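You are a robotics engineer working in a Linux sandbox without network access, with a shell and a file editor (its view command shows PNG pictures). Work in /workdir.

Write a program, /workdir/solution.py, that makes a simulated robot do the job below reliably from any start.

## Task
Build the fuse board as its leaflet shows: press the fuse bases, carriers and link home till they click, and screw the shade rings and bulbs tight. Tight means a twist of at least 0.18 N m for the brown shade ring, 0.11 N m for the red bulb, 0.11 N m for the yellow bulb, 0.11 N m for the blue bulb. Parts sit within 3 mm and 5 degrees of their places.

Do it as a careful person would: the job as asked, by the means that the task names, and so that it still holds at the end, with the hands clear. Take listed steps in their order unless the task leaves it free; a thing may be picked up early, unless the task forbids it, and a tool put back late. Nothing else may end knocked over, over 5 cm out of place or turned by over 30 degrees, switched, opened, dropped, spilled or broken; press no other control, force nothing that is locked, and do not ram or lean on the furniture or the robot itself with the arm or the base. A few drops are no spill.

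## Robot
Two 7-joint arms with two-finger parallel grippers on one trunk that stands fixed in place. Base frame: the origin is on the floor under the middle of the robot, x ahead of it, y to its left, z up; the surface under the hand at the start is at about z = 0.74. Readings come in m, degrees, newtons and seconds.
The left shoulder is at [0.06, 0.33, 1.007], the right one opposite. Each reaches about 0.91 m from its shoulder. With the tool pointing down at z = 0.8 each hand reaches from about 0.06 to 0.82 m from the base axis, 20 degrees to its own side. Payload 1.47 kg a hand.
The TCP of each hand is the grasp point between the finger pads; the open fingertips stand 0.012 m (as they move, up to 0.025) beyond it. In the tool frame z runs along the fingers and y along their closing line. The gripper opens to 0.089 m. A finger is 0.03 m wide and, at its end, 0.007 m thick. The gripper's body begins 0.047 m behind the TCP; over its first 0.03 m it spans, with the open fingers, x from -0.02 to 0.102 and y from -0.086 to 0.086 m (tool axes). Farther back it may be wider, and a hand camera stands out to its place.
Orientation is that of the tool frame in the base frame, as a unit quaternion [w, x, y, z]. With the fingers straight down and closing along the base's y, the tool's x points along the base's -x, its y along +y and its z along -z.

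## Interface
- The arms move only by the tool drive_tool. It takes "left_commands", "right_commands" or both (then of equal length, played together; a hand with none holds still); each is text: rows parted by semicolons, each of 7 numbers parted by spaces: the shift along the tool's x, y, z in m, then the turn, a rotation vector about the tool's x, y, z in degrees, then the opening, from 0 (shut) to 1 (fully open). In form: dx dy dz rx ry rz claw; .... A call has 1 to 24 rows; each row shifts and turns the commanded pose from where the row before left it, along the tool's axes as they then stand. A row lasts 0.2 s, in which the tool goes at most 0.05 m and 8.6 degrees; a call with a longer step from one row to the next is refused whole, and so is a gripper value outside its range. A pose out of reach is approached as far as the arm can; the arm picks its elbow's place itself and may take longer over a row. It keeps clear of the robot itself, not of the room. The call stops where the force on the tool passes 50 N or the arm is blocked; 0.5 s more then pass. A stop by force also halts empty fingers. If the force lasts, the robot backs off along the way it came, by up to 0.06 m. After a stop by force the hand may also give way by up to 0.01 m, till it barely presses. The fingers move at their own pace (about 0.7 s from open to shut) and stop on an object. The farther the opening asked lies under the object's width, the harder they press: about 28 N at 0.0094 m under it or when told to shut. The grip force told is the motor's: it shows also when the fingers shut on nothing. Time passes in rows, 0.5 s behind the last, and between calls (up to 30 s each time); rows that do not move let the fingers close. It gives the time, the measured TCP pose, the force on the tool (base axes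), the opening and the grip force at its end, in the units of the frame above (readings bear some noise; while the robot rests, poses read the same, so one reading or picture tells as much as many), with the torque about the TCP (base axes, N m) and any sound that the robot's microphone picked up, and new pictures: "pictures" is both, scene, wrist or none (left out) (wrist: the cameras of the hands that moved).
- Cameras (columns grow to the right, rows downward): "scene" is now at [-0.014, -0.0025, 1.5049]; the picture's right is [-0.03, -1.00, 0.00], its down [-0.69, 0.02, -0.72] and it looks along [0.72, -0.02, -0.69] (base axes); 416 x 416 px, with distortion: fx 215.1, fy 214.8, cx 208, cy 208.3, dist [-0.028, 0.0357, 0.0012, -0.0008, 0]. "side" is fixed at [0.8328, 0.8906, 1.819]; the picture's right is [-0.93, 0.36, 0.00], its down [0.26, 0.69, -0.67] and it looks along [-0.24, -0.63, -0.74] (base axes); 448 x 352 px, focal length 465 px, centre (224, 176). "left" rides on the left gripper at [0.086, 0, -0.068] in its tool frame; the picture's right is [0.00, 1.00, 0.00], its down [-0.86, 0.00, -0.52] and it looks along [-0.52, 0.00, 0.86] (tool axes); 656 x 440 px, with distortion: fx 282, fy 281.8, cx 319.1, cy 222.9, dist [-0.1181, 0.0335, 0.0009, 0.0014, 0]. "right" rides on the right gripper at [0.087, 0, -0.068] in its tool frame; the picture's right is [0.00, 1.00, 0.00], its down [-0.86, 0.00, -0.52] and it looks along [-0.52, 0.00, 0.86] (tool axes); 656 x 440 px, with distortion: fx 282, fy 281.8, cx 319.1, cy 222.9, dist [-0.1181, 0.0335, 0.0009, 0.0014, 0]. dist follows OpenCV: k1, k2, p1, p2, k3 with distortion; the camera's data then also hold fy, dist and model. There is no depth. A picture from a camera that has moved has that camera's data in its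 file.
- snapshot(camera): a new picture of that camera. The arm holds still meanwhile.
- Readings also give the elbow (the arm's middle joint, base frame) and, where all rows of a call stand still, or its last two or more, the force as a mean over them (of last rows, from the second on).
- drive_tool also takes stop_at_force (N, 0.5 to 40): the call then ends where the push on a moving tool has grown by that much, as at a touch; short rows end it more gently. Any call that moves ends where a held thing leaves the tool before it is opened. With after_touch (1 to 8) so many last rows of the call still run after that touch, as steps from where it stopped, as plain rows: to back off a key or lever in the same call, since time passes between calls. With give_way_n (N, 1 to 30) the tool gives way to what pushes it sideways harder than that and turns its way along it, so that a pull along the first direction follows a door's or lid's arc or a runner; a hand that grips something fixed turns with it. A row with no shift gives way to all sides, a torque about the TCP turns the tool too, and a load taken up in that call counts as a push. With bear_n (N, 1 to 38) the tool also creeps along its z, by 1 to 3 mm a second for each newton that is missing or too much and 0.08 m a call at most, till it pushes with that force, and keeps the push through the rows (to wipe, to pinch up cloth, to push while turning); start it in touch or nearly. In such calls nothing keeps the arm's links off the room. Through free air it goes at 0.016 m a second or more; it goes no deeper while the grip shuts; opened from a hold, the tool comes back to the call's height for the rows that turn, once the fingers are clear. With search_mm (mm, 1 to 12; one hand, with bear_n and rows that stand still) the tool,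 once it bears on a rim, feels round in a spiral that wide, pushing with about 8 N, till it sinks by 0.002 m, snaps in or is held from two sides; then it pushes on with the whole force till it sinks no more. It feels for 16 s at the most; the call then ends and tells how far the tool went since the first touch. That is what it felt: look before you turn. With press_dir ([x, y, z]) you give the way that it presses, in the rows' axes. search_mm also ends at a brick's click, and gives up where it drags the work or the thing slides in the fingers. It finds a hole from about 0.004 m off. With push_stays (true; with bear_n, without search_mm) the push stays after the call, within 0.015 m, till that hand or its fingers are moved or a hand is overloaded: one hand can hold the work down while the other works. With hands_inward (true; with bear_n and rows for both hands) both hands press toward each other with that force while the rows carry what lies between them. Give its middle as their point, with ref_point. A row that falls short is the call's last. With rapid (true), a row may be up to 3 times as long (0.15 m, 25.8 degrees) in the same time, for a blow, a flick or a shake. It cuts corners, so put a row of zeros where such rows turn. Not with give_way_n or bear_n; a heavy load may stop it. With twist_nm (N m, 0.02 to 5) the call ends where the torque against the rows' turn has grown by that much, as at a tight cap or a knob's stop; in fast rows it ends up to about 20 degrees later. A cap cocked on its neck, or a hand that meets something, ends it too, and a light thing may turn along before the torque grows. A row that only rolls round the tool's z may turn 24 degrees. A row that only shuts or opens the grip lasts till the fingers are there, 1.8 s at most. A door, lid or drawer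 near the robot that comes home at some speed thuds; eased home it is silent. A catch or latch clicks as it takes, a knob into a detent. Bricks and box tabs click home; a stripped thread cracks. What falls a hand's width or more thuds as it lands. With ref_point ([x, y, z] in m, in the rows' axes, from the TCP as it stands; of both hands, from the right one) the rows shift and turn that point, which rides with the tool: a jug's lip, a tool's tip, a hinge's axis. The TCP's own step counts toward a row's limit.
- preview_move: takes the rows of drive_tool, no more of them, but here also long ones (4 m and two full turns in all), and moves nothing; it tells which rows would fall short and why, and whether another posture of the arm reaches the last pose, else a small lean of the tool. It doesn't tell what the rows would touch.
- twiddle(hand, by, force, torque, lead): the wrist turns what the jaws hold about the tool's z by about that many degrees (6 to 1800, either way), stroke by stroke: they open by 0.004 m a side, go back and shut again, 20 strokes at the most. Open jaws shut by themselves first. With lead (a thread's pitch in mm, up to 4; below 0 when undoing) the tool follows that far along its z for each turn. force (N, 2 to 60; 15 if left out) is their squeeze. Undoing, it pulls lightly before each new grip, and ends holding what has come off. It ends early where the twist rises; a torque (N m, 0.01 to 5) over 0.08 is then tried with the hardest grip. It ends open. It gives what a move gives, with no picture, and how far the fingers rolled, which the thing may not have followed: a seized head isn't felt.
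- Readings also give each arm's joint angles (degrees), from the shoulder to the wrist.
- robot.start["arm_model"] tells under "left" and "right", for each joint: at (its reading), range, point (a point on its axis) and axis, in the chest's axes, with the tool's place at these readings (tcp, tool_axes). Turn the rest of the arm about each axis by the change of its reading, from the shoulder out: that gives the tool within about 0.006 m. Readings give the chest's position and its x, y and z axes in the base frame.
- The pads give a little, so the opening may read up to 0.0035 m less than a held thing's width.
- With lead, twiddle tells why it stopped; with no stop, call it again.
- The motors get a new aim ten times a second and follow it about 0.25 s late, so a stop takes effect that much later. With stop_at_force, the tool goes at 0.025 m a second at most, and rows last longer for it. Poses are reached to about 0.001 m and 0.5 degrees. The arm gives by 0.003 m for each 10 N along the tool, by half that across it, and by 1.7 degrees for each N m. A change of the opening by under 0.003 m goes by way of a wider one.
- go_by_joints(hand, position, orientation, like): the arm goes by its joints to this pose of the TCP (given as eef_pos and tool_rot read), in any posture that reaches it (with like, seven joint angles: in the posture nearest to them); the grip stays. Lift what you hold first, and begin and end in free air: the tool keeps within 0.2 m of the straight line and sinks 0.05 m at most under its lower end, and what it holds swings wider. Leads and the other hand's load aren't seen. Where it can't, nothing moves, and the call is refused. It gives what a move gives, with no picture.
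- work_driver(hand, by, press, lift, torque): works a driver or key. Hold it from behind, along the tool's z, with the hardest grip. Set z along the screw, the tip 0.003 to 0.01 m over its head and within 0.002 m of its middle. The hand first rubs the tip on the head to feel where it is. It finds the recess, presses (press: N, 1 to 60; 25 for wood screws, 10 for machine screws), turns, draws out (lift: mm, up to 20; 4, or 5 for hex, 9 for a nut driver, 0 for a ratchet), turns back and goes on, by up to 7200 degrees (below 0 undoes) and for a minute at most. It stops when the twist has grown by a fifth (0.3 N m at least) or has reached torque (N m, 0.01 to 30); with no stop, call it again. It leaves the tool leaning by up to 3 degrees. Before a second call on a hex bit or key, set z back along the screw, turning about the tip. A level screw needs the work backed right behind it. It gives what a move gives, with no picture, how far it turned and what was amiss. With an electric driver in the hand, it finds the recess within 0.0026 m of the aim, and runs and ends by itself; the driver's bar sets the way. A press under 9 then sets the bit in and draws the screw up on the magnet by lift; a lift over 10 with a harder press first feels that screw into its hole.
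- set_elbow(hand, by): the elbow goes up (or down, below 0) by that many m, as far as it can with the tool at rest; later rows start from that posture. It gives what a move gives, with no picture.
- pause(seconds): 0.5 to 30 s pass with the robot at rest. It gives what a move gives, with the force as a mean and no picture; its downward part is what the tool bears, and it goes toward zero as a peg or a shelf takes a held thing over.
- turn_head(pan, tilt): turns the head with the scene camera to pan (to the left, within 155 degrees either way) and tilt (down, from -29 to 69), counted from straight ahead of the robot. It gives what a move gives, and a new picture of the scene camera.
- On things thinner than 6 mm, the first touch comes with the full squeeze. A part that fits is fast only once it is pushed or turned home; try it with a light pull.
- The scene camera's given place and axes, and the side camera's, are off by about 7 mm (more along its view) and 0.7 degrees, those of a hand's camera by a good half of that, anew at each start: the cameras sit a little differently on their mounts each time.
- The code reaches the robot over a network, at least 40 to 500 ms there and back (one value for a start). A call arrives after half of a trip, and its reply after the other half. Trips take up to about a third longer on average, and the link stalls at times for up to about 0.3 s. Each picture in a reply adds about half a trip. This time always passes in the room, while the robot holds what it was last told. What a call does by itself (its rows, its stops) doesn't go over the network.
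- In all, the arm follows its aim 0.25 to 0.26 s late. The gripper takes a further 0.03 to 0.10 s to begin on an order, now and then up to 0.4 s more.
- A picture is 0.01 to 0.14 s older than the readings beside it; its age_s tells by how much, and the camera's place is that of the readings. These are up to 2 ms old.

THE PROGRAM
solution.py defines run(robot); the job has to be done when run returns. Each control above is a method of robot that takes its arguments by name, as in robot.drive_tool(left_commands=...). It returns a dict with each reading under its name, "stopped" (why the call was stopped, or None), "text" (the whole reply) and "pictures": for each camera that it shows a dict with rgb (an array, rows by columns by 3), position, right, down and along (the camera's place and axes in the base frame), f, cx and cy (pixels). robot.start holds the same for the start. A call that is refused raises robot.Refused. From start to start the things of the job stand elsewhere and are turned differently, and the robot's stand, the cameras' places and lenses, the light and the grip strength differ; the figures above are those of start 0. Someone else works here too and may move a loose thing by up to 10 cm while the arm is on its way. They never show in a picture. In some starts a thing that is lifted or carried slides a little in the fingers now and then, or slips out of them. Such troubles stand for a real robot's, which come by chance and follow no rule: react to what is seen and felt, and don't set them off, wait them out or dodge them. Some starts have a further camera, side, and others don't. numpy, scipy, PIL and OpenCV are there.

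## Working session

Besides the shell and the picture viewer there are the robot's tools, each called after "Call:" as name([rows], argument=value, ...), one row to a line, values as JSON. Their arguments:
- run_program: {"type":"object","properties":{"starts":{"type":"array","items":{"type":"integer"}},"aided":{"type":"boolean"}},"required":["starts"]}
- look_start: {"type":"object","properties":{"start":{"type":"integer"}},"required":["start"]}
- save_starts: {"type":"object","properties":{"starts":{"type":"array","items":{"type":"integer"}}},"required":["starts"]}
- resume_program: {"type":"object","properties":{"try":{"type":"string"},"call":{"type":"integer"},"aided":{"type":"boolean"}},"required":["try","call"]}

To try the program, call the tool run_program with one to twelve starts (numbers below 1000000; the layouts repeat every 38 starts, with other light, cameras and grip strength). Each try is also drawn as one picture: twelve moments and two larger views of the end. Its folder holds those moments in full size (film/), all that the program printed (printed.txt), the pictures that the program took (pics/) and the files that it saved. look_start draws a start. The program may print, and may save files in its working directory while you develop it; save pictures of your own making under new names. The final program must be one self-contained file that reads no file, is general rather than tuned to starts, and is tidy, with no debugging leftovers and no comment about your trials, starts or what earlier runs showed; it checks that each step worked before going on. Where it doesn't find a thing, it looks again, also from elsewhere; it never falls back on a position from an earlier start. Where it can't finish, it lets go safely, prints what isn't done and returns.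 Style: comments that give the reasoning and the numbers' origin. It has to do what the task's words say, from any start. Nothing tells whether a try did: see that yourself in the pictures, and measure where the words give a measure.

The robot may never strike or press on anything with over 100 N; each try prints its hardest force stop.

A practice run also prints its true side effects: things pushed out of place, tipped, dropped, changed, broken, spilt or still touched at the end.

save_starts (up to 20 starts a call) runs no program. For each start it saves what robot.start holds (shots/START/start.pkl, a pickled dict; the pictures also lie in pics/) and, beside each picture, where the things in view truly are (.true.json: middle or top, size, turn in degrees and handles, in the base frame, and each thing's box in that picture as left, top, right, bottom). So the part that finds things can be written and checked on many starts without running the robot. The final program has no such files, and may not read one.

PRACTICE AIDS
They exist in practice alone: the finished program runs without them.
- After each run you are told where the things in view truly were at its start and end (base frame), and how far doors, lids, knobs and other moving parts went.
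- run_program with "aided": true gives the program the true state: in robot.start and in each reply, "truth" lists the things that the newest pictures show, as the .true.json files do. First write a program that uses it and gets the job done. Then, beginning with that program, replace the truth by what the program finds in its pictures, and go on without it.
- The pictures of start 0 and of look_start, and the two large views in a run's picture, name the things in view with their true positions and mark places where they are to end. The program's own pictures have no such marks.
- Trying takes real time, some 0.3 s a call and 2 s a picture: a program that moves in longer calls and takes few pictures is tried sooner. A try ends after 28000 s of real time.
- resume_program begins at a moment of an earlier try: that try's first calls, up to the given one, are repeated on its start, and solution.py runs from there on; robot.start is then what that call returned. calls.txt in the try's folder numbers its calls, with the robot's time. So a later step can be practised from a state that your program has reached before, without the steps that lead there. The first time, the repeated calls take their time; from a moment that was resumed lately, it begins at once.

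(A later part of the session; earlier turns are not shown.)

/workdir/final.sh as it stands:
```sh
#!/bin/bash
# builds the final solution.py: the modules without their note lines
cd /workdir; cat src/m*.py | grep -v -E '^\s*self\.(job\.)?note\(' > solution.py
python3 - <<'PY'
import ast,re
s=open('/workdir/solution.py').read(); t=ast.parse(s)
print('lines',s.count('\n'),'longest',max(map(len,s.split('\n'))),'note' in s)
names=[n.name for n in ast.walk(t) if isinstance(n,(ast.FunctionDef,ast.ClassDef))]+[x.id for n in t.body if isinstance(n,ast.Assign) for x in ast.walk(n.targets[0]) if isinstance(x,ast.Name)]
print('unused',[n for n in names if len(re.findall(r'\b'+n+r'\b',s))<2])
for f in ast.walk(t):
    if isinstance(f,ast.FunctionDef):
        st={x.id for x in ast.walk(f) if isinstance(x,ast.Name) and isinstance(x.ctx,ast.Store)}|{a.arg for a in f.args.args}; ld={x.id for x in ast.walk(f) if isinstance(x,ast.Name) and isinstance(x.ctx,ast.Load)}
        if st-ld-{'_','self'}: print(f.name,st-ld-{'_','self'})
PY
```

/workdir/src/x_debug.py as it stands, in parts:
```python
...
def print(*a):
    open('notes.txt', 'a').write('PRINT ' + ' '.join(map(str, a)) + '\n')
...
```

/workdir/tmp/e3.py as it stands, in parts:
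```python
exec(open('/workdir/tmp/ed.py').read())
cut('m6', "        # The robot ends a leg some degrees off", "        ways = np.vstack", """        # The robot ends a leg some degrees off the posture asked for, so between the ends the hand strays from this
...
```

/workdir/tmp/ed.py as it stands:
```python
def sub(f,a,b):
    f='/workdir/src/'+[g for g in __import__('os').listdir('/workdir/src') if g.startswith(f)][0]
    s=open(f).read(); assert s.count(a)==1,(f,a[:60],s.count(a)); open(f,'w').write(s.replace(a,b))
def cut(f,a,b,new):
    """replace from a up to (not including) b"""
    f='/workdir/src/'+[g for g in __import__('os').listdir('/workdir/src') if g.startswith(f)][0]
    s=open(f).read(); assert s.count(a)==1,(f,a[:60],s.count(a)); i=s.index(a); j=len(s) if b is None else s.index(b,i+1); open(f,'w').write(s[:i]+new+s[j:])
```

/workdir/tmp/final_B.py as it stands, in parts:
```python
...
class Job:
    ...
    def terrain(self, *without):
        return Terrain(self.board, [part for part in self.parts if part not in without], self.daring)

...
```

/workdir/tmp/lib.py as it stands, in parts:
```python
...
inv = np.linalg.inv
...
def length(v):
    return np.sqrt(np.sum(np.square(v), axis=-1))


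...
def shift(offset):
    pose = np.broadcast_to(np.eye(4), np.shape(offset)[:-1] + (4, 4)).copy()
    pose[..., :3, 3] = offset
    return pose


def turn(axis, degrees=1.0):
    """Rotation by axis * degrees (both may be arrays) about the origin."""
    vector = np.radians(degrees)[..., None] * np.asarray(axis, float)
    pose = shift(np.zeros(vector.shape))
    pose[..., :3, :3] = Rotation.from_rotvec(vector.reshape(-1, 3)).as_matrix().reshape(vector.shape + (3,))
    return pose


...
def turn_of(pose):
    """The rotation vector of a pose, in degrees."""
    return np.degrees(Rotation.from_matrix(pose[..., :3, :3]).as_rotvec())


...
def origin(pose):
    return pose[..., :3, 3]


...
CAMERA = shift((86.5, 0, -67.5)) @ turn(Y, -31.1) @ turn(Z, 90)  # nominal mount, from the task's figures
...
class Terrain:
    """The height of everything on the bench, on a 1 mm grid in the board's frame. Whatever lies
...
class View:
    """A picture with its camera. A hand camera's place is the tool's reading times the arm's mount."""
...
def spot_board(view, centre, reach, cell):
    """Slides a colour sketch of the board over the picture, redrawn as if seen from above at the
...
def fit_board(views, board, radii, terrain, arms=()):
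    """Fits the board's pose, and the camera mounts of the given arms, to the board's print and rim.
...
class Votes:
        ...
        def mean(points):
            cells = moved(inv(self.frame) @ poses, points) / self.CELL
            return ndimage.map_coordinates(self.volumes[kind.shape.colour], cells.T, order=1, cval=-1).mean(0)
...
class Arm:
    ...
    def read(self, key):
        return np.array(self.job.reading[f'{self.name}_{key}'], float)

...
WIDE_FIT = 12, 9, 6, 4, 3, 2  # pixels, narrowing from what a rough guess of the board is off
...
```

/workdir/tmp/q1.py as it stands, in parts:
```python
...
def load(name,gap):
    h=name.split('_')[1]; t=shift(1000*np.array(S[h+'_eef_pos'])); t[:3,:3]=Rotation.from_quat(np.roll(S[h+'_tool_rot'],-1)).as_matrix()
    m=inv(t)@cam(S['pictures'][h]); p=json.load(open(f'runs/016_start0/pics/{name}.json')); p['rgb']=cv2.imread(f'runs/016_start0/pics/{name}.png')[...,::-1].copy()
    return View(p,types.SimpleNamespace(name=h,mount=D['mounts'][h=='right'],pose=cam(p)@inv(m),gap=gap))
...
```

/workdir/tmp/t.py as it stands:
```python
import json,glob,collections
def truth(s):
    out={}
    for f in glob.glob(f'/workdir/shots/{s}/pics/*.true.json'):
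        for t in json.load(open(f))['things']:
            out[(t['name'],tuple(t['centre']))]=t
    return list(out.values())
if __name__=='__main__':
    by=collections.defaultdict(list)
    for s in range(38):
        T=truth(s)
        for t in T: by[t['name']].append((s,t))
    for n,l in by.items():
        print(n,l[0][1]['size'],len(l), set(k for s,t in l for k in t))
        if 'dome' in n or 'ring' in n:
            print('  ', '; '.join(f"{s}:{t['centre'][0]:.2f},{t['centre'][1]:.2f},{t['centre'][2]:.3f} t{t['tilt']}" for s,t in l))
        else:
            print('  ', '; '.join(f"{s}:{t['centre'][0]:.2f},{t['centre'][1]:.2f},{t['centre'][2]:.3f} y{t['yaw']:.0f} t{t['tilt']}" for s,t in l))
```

```bash
cd /workdir && grep -n "^CAMERA" -B3 -A4 src/m*.py; grep -n "def match" -A26 solution.py; cat > tmp/c6.py <<'E'
exec(open('/workdir/tmp/lib.py').read()); exec(open('/workdir/tmp/ld.py').read())
import glob,re,json,os
rows=[];seen=set()
for run in sorted(glob.glob('/workdir/runs/0*')):
    st=sorted(glob.glob(run+'/state*.pk'),key=lambda f:int(re.findall(r'state(\d+)',f)[0]))
    s=run.split('start')[1]
    if not st or s in seen or not os.path.exists(run+'/pics/000_left.json') or not os.path.exists(run+'/v9.pk'): continue
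    seen.add(s)
    D=pickle.load(open(st[0],'rb'))
    for h,m in zip(('left','right'),D['mounts']):
        # given mount from a picture json and the tool pose of the matching v file
        ns=sorted(int(re.findall(r'v(\d+)\.pk',f)[0]) for f in glob.glob(run+'/v*.pk'))
        d=next(d for d in (pickle.load(open(f'{run}/v{n}.pk','rb')) for n in ns[:9]) if d['hand']==h)
        j=json.load(open(sorted(glob.glob(run+f'/pics/*_{h}.json'))[1 if not sorted(glob.glob(run+f'/pics/*_{h}.json'))[1].endswith('true.json') else 2]))
        if not rows: print(j.keys())
        G=shift(1000*np.array(j['position'])); G[:3,:3]=np.column_stack([j['right'],j['down'],j['along']])
        g=inv(CAMERA)@inv(d['tool'])@G; f=inv(CAMERA)@m
        rows.append(np.r_[origin(f),turn_of(f),origin(g),turn_of(g)])
        if length(origin(f))>8: print(run,h,rows[-1])
R=np.array(rows); print(len(R),'fit mean',R[:,:6].mean(0),'sd',R[:,:6].std(0)); print('given mean',R[:,6:].mean(0),'sd',R[:,6:].std(0)); print('diff sd',(R[:,:6]-R[:,6:]).std(0),'max',abs(R[:,:6]-R[:,6:]).max(0), abs(R[:,:6]).max(0))
E
python3 tmp/c6.py
```

```text
src/m2_arm.py-6-PAD_LENGTH, PAD_HALF_WIDTH = 38.0, 15.0
src/m2_arm.py-7-PADS_GIVE = 3.5  # the gap may read this much under a held part's width
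src/m2_arm.py-8-SQUEEZE = 10.0  # asking for a gap this far under the part's width gives the full grip
src/m2_arm.py:9:CAMERA = shift((86.5, 0, -67.5)) @ turn(Y, -31.1) @ turn(Z, 90)  # nominal mount, from the task's figures
src/m2_arm.py-10-
src/m2_arm.py-11-
src/m2_arm.py-12-def tip(gap):
src/m2_arm.py-13-    """How far the fingertips stand beyond the TCP: they swing on 55 mm links as the hand shuts."""
636:    def match(self, edges, radius, lines=False):
637-        """Looks across each edge point, `radius` pixels either way, for the strongest step in colour (or
638-        bright line). Returns how its pixel moves with the point, how far off it lies, and its strength."""
639-        points, pixels = edges[:, :3], self.project(edges[:, :3])
640-        slopes = (self.project(points[:, None] + 0.1 * np.eye(3)) - pixels[:, None]) / 0.1
641-        along = unit(np.sum(edges[:, 3:6, None] * slopes, 1))
642-        across = along[:, ::-1] * (-1, 1)
643-        steps = np.arange(-radius - 2, radius + 2.1, 0.5)
644-        places = pixels[:, None] + steps[:, None] * across[:, None]
645-        strips = places + np.array([-1, 0, 1])[:, None, None, None] * along[:, None]
646-        profile = sample(self.rgb, strips).mean(0)
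647-        profile = (profile[:, :-2] + 2 * profile[:, 1:-1] + profile[:, 2:]) / 4
648-        if lines:
649-            grey = profile[..., 1:].mean(2)
650-            strength = np.maximum(grey[:, 3:-3] - np.maximum(grey[:, :-6], grey[:, 6:]), 0)
651-        else:
652-            strength = length(profile[:, 4:-2] - profile[:, 2:-4])
653-        steps = steps[4:-4]
654-        peaks = (strength[:, 1:-1] >= strength[:, :-2]) & (strength[:, 1:-1] > strength[:, 2:])
655-        best = np.argmax(peaks * strength[:, 1:-1] * np.exp(-(steps[1:-1] / radius) ** 2), 1)
656-        rows = np.arange(len(edges))
657-        a, b, c = (strength[rows, best + i] for i in range(3))
658-        offset = steps[best + 1] + 0.25 * np.clip((a - c) / np.minimum(a - 2 * b + c, -1e-6), -2, 2)
659-        return np.sum(slopes * across[:, None], 2), offset, b * peaks[rows, best]
660-
661-
662-def solve_robustly(rows, offsets, scale, prior, back):
dict_keys(['position', 'right', 'down', 'along', 'f', 'cx', 'cy', 'fy', 'dist', 'model', 'age_s'])
/workdir/runs/017_start0 left [ 1.71  5.27  7.95  0.07  0.02 -0.34  0.57  0.17 -0.01 -0.04 -0.11  0.02]
/workdir/runs/017_start0 right [-0.28  5.54  6.39  0.3  -0.22 -0.32 -0.44  0.43  0.84 -0.13  0.07  0.1 ]
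/workdir/runs/024_start13 left [ 1.39 -1.43 13.27  0.06  0.04 -0.38 -0.02  0.76 -0.85 -0.11  0.06  0.07]
/workdir/runs/024_start4 right [ 2.19  0.51 11.71  0.24  0.45  0.05  0.88 -0.36  0.09 -0.   -0.13  0.07]
/workdir/runs/025_start17 left [-1.39  4.68 -8.48 -0.25  0.01  0.06  0.44 -0.17 -0.31 -0.05  0.05 -0.  ]
/workdir/runs/028_start22 right [ 0.57  3.66  9.01 -0.03  0.31  0.06 -0.17 -0.62  0.67 -0.11 -0.04 -0.07]
/workdir/runs/028_start25 right [ 4.71 -0.18 -8.19 -0.03 -0.31  0.14  0.23  1.66  1.09  0.06 -0.06 -0.11]
/workdir/runs/029_start32 right [ 1.07  1.02  9.38 -0.09  0.18  0.1   0.01  0.83  0.82 -0.11  0.07 -0.07]
/workdir/runs/029_start35 right [ 1.02 -0.9  11.27 -0.16  0.32 -0.07  0.39 -1.33  0.29 -0.13 -0.    0.03]
/workdir/runs/030_start37 left [ -1.37   2.26 -10.32   0.15   0.11   0.06  -0.35   0.47   1.27   0.02  -0.03  -0.11]
/workdir/runs/047_start191789 left [-4.87 -3.03  9.26  0.02 -0.19 -0.    0.38  0.49 -0.48 -0.13 -0.01  0.13]
80 fit mean [ 0.49  0.48  0.18 -0.04  0.09  0.04] sd [2.07 2.42 5.01 0.19 0.26 0.28]
given mean [ 0.1   0.01  0.14 -0.04 -0.01  0.  ] sd [0.55 0.73 0.59 0.07 0.06 0.08]
diff sd [2.08 2.52 5.11 0.2  0.27 0.3 ] max [ 5.25  9.12 14.12  0.59  0.73  0.7 ] [ 5.19  7.35 13.27  0.6   0.69  0.73]
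```

```bash
cd /workdir && cat > tmp/c7.py <<'E'
exec(open('/workdir/tmp/lib.py').read()); exec(open('/workdir/tmp/ld.py').read())
import glob,re,json,os
def cases():
    seen=set()
    for run in sorted(glob.glob('/workdir/runs/0*'))[::-1]:
        st=sorted(glob.glob(run+'/state*.pk'),key=lambda f:int(re.findall(r'state(\d+)',f)[0])); s=run.split('start')[1]
        if not st or s in seen or not os.path.exists(run+'/v9.pk') or run.split('/')[-1]<'024': continue
        seen.add(s); D=pickle.load(open(st[0],'rb'))
        ns=sorted(int(re.findall(r'v(\d+)\.pk',f)[0]) for f in glob.glob(run+'/v*.pk'))[:8]
        arms=[types.SimpleNamespace(name=h,mount=m,true=m) for h,m in zip(('left','right'),D['mounts'])]; V=[]
        for n in ns:
            d=pickle.load(open(f'{run}/v{n}.pk','rb')); a=arms[d['hand']=='right']; a.pose,a.gap=d['tool'],d['gap']
            p=dict(d['pic']); p['rgb']=cv2.imdecode(p['png'],1); V.append(View(p,a))
            if n==ns[0]: first=d['board']
        yield run.split('/')[-1],arms,V,first,D['board']
def old(arms,V,board,radii=WIDE_FIT):
    board=spot_board(V[0],origin(board),60,2)[1]
    for k in (4,8): board,share=fit_board(V[:k],board,radii,Terrain(board,[]),arms[:k//4])
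    return board,share
def trial(methods,scale,reps,seed=0,only=None):
    rng=np.random.default_rng(seed); res={k:[] for k in methods}; T={k:0 for k in methods}
    for name,arms,V,first,true in cases():
        if only and only not in name: continue
        for r in range(reps):
            errs=[shift(rng.normal(size=3)*(2.3,2.3,5.2)*scale)@turn(rng.normal(size=3)*0.28*scale) for _ in arms]
            for k,f in methods.items():
                for a,e in zip(arms,errs): a.mount=a.true@e if scale else CAMERA
                t=time.time(); b,share=f(arms,V,first); T[k]+=time.time()-t
                err=length(origin(b-true)); me=max(length(origin(a.mount-a.true)) for a in arms)
                res[k].append((share,err,me))
                if err>2.5 or me>3 or share<0.6: print(' ',k,name,round(share,2),origin(b-true),round(me,1),[origin(e) for e in errs],flush=True)
    for k,r in res.items():
        r=np.array(r); bad=(r[:,1]>2.5)|(r[:,2]>3)
        print(k,'n',len(r),'rejected',(r[:,0]<0.6).sum(),'accepted but off',(bad&(r[:,0]>=0.6)).sum(),'min good share',r[~bad,0].min().round(2),'max bad share',r[bad,0].max(initial=0).round(2),'s',round(T[k]/len(r),2),flush=True)
if __name__=='__main__':
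    trial({'old':old,'wide':lambda a,V,b:old(a,V,b,(24,18,12,9,6,4,3,2))},1.5,2)
E
time timeout 560 python3 tmp/c7.py
```

```text
  old 030_start37 0.51 [ 4.75 -4.58  4.49] 9.1 [array([5.68, 3.17, 8.32]), array([  2.12,  -0.53, -11.5 ])]
  old 030_start20 0.54 [ 0.14  0.07 -0.06] 16.0 [array([-1.63, -3.47, -5.46]), array([ -4.33,  -4.08, -13.79])]
  old 030_start13 0.45 [ 5.59 -7.33  5.63] 10.7 [array([ 4.47, -1.19,  6.67]), array([-1.32,  8.81, -2.53])]
  old 030_start10 0.32 [  0.71 -13.38  -2.3 ] 15.2 [array([4.15, 2.2 , 4.36]), array([-0.51, -2.18,  0.43])]
  old 029_start32 0.38 [ 4.72 -4.79  9.33] 21.4 [array([ 3.73,  4.43, -4.21]), array([1.04, 1.47, 6.59])]
  old 029_start26 0.84 [ 0.28 -0.06  0.44] 3.2 [array([  6.65,   6.48, -13.36]), array([-2.56, -0.82,  5.77])]
  old 025_start15 0.24 [-4.13 14.9   9.28] 14.2 [array([-4.17, -5.98, -9.  ]), array([-0.21, -2.06, -5.38])]
  old 024_start1 0.32 [ -9.91  12.44 -11.47] 24.7 [array([-10.1 ,  -1.83,  -2.11]), array([-2.68,  2.61, -7.16])]
  wide 024_start1 0.32 [ -9.65  12.12 -10.58] 32.4 [array([-10.1 ,  -1.83,  -2.11]), array([-2.68,  2.61, -7.16])]
old n 80 rejected 7 accepted but off 1 min good share 0.86 max bad share 0.84 s 0.54
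wide n 80 rejected 1 accepted but off 0 min good share 0.93 max bad share 0.32 s 0.68
real	1m42.611s
user	1m38.270s
sys	0m1.541s
```

```bash
cd /workdir && cat > tmp/c8.py <<'E'
__name__='x'; exec(open('/workdir/tmp/c7.py').read())
W1=(24,18,12,9,6,4,3,2); W2=(32,24,24,18,18,12,9,6,4,3,2); W3=(24,24,18,18,12,12,9,6,4,3,2); W4=(40,30,22,16,12,9,6,4,3,2)
sets={'a':{'w1':lambda a,V,b:old(a,V,b,W1),'w2':lambda a,V,b:old(a,V,b,W2)},'b':{'w3':lambda a,V,b:old(a,V,b,W3),'w4':lambda a,V,b:old(a,V,b,W4)}}
trial(sets[sys.argv[1]],2.0,4,seed=1)
E
export OMP_NUM_THREADS=1 OPENBLAS_NUM_THREADS=1; (timeout 570 python3 tmp/c8.py a > tmp/c8a.txt &  timeout 570 python3 tmp/c8.py b > tmp/c8b.txt; wait); cut -c1-150 tmp/c8a.txt tmp/c8b.txt
```

```text
  w1 047_start572925 0.28 [-8.63 14.86 -5.7 ] 9.5 [array([-12.47,  -8.69,  -1.82]), array([ 9.74, -5.12, -3.93])]
  w2 047_start572925 0.29 [-7.14 15.3  -2.79] 14.9 [array([-12.47,  -8.69,  -1.82]), array([ 9.74, -5.12, -3.93])]
  w1 043_start71779 0.89 [-0.54 -1.18  1.57] 4.4 [array([  7.01,  -7.01, -25.65]), array([-5.75,  2.71, -8.74])]
  w2 043_start71779 0.75 [-4.35 -1.61 -8.69] 22.9 [array([  7.01,  -7.01, -25.65]), array([-5.75,  2.71, -8.74])]
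  w1 029_start36 0.59 [ 0.16  0.13 -0.01] 17.9 [array([ -3.36,  -6.31, -17.63]), array([-16.32,  -9.19,  -5.54])]
  w1 029_start33 0.59 [-0.01  0.02 -0.37] 33.8 [array([ 4.04,  5.77, -4.28]), array([ 7.15, -1.8 , 39.02])]
  w1 025_start19 0.51 [ 2.85 -0.83  9.69] 21.8 [array([ 5.04, -5.89, -6.16]), array([-8.69,  5.97, -8.73])]
  w1 025_start18 0.79 [-0.35  0.19  0.14] 21.0 [array([  0.92,   3.26, -28.31]), array([ 2.53,  1.85, 11.04])]
  w1 025_start15 0.76 [ 0.93 -0.04 10.49] 18.6 [array([  6.75,  -2.48, -14.34]), array([ -5.59,  -1.16, -10.34])]
  w1 024_start7 0.47 [  8.61 -11.39   8.95] 17.7 [array([ 7.7 , 11.51, -5.01]), array([-0.54, -5.99, -5.08])]
w1 n 160 rejected 5 accepted but off 3 min good share 0.93 max bad share 0.89 s 0.6
w2 n 160 rejected 1 accepted but off 1 min good share 0.93 max bad share 0.75 s 0.8
  w3 047_start572925 0.33 [-9.69 14.58 -5.86] 10.9 [array([-12.47,  -8.69,  -1.82]), array([ 9.74, -5.12, -3.93])]
  w4 047_start572925 0.27 [-5.06 15.75 -1.69] 14.4 [array([-12.47,  -8.69,  -1.82]), array([ 9.74, -5.12, -3.93])]
  w3 043_start71779 0.76 [-0.45 -0.05  1.56] 21.0 [array([  7.01,  -7.01, -25.65]), array([-5.75,  2.71, -8.74])]
  w4 043_start71779 0.75 [-0.44 -0.15  1.14] 20.7 [array([  7.01,  -7.01, -25.65]), array([-5.75,  2.71, -8.74])]
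  w3 029_start33 0.58 [ 0.11  0.03 -0.23] 36.7 [array([ 4.04,  5.77, -4.28]), array([ 7.15, -1.8 , 39.02])]
  w3 025_start19 0.62 [-4.95  5.71 -8.58] 27.7 [array([ 5.04, -5.89, -6.16]), array([-8.69,  5.97, -8.73])]
  w3 025_start15 0.88 [-1.28 -0.88  3.32] 8.3 [array([  6.75,  -2.48, -14.34]), array([ -5.59,  -1.16, -10.34])]
w3 n 160 rejected 2 accepted but off 3 min good share 0.93 max bad share 0.88 s 0.78
w4 n 160 rejected 1 accepted but off 1 min good share 0.93 max bad share 0.75 s 0.76
```

```bash
cd /workdir && cat > tmp/c9.py <<'E'
__name__='x'; exec(open('/workdir/tmp/c7.py').read())
W4=(40,30,22,16,12,9,6,4,3,2)
m={'w4':lambda a,V,b:old(a,V,b,W4)}
if sys.argv[1]=='a':
    trial({'old':old,**m},0,1); trial(m,1.0,5,seed=2)
else: trial(m,1.5,7,seed=3)
E
export OMP_NUM_THREADS=1 OPENBLAS_NUM_THREADS=1; (timeout 570 python3 tmp/c9.py a > tmp/c9a.txt &  timeout 570 python3 tmp/c9.py b > tmp/c9b.txt; wait); cut -c1-150 tmp/c9a.txt tmp/c9b.txt; grep -n WIDE_FIT src/m*.py
```

```text
old n 40 rejected 0 accepted but off 0 min good share 0.93 max bad share 0.0 s 0.45
w4 n 40 rejected 0 accepted but off 0 min good share 0.93 max bad share 0.0 s 0.71
w4 n 200 rejected 0 accepted but off 0 min good share 0.93 max bad share 0.0 s 0.69
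w4 n 280 rejected 0 accepted but off 0 min good share 0.93 max bad share 0.0 s 0.7
src/m8_job.py:10:WIDE_FIT = 12, 9, 6, 4, 3, 2  # pixels, narrowing from what a rough guess of the board is off
src/m8_job.py:89:            self.board, share = fit_board(views, self.board, WIDE_FIT, self.terrain(), self.arms[:len(views) // 4])
src/m8_job.py:109:            board, share = fit_board(views, spot_board(nearest, origin(self.board), 80, 2)[1], WIDE_FIT, self.terrain())
```

```bash
cd /workdir && cat > tmp/c10.py <<'E'
__name__='x'; exec(open('/workdir/tmp/c7.py').read())
W4=(40,30,22,16,12,9,6,4,3,2)
run='/workdir/runs/047_start191789'
for ns in ((9,12,15,18,22,25,28,31),(41,44,47,50,54,57,60,63)):
  for radii in (WIDE_FIT,W4):
    arms=[types.SimpleNamespace(name=h,mount=CAMERA) for h in ('left','right')]; V=[]
    for n in ns:
        d=pickle.load(open(f'{run}/v{n}.pk','rb')); a=arms[d['hand']=='right']; a.pose,a.gap=d['tool'],d['gap']
        p=dict(d['pic']); p['rgb']=cv2.imdecode(p['png'],1); V.append(View(p,a))
        if n==ns[0]: board=d['board']
    board=spot_board(V[0],origin(board),60,2)[1]; print(origin(board),end=' -> ')
    for k in (4,8):
        board,share=fit_board(V[:k],board,radii,Terrain(board,[]),arms[:k//4]); print(origin(board),round(share,2),end=' ')
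    print(len(radii),[origin(inv(CAMERA)@a.mount) for a in arms])
E
python3 tmp/c10.py
```

```text
[694.  -4. 782.] -> [688.35   0.53 798.15] 0.49 [684.46   3.75 790.31] 0.5 6 [array([-2.41, -2.84,  4.29]), array([12.57, -1.88, -5.82])]
[694.  -4. 782.] -> [682.88   5.07 782.23] 0.95 [682.96   5.21 782.09] 0.94 10 [array([-5.17, -3.19,  9.23]), array([-3.85,  0.07,  0.88])]
[694.  -4. 782.] -> [688.76  -0.46 796.91] 0.53 [684.89   3.36 789.17] 0.6 6 [array([ 1.06, -2.51,  5.51]), array([  7.69,   1.64, -10.  ])]
[694.  -4. 782.] -> [683.2    5.07 782.32] 0.95 [683.26   5.1  781.64] 0.93 10 [array([-4.78, -3.6 ,  9.72]), array([-3.25,  0.71,  1.37])]
```

```bash
cd /workdir && cp -r src src_B && python3 - <<'E'
exec(open('/workdir/tmp/ed.py').read())
sub('m8', "WIDE_FIT = 12, 9, 6, 4, 3, 2  # pixels, narrowing from what a rough guess of the board is off\n",
 "# Narrowing search widths in pixels: a first guess of the board and a camera's mount may each be 15 mm off,\n# and from 225 mm a millimetre makes 1.25 pixels.\nWIDE_FIT = 40, 30, 22, 16, 12, 9, 6, 4, 3, 2\n")
sub('m8', "            board, share = fit_board(views, spot_board(nearest, origin(self.board), 80, 2)[1], WIDE_FIT, self.terrain())\n",
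 "            guess = spot_board(nearest, origin(self.board), 80, 2)[1]\n            board, share = fit_board(views, guess, WIDE_FIT[4:], self.terrain())  # less wide, as the mounts are known\n")
E
./final.sh && python3 -m py_compile solution.py && cp solution.py tmp/final_C.py && md5sum solution.py && diff tmp/final_B.py solution.py; grep -n -E "open\(|pickle|/workdir|truth|import " solution.py
```

```text
lines 1946 longest 120 False
unused ['run']
9deb5e2325bc69b0c56904bef8af7bab  solution.py
1473c1473,1475
< WIDE_FIT = 12, 9, 6, 4, 3, 2  # pixels, narrowing from what a rough guess of the board is off
---
> # Narrowing search widths in pixels: a first guess of the board and a camera's mount may each be 15 mm off,
> # and from 225 mm a millimetre makes 1.25 pixels.
> WIDE_FIT = 40, 30, 22, 16, 12, 9, 6, 4, 3, 2
1572c1574,1575
<             board, share = fit_board(views, spot_board(nearest, origin(self.board), 80, 2)[1], WIDE_FIT, self.terrain())
---
>             guess = spot_board(nearest, origin(self.board), 80, 2)[1]
>             board, share = fit_board(views, guess, WIDE_FIT[4:], self.terrain())  # less wide, as the mounts are known
9:import heapq
10:import itertools
11:import re
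13:import cv2
14:import numpy as np
15:from scipy import ndimage
16:from scipy.spatial.transform import Rotation
```

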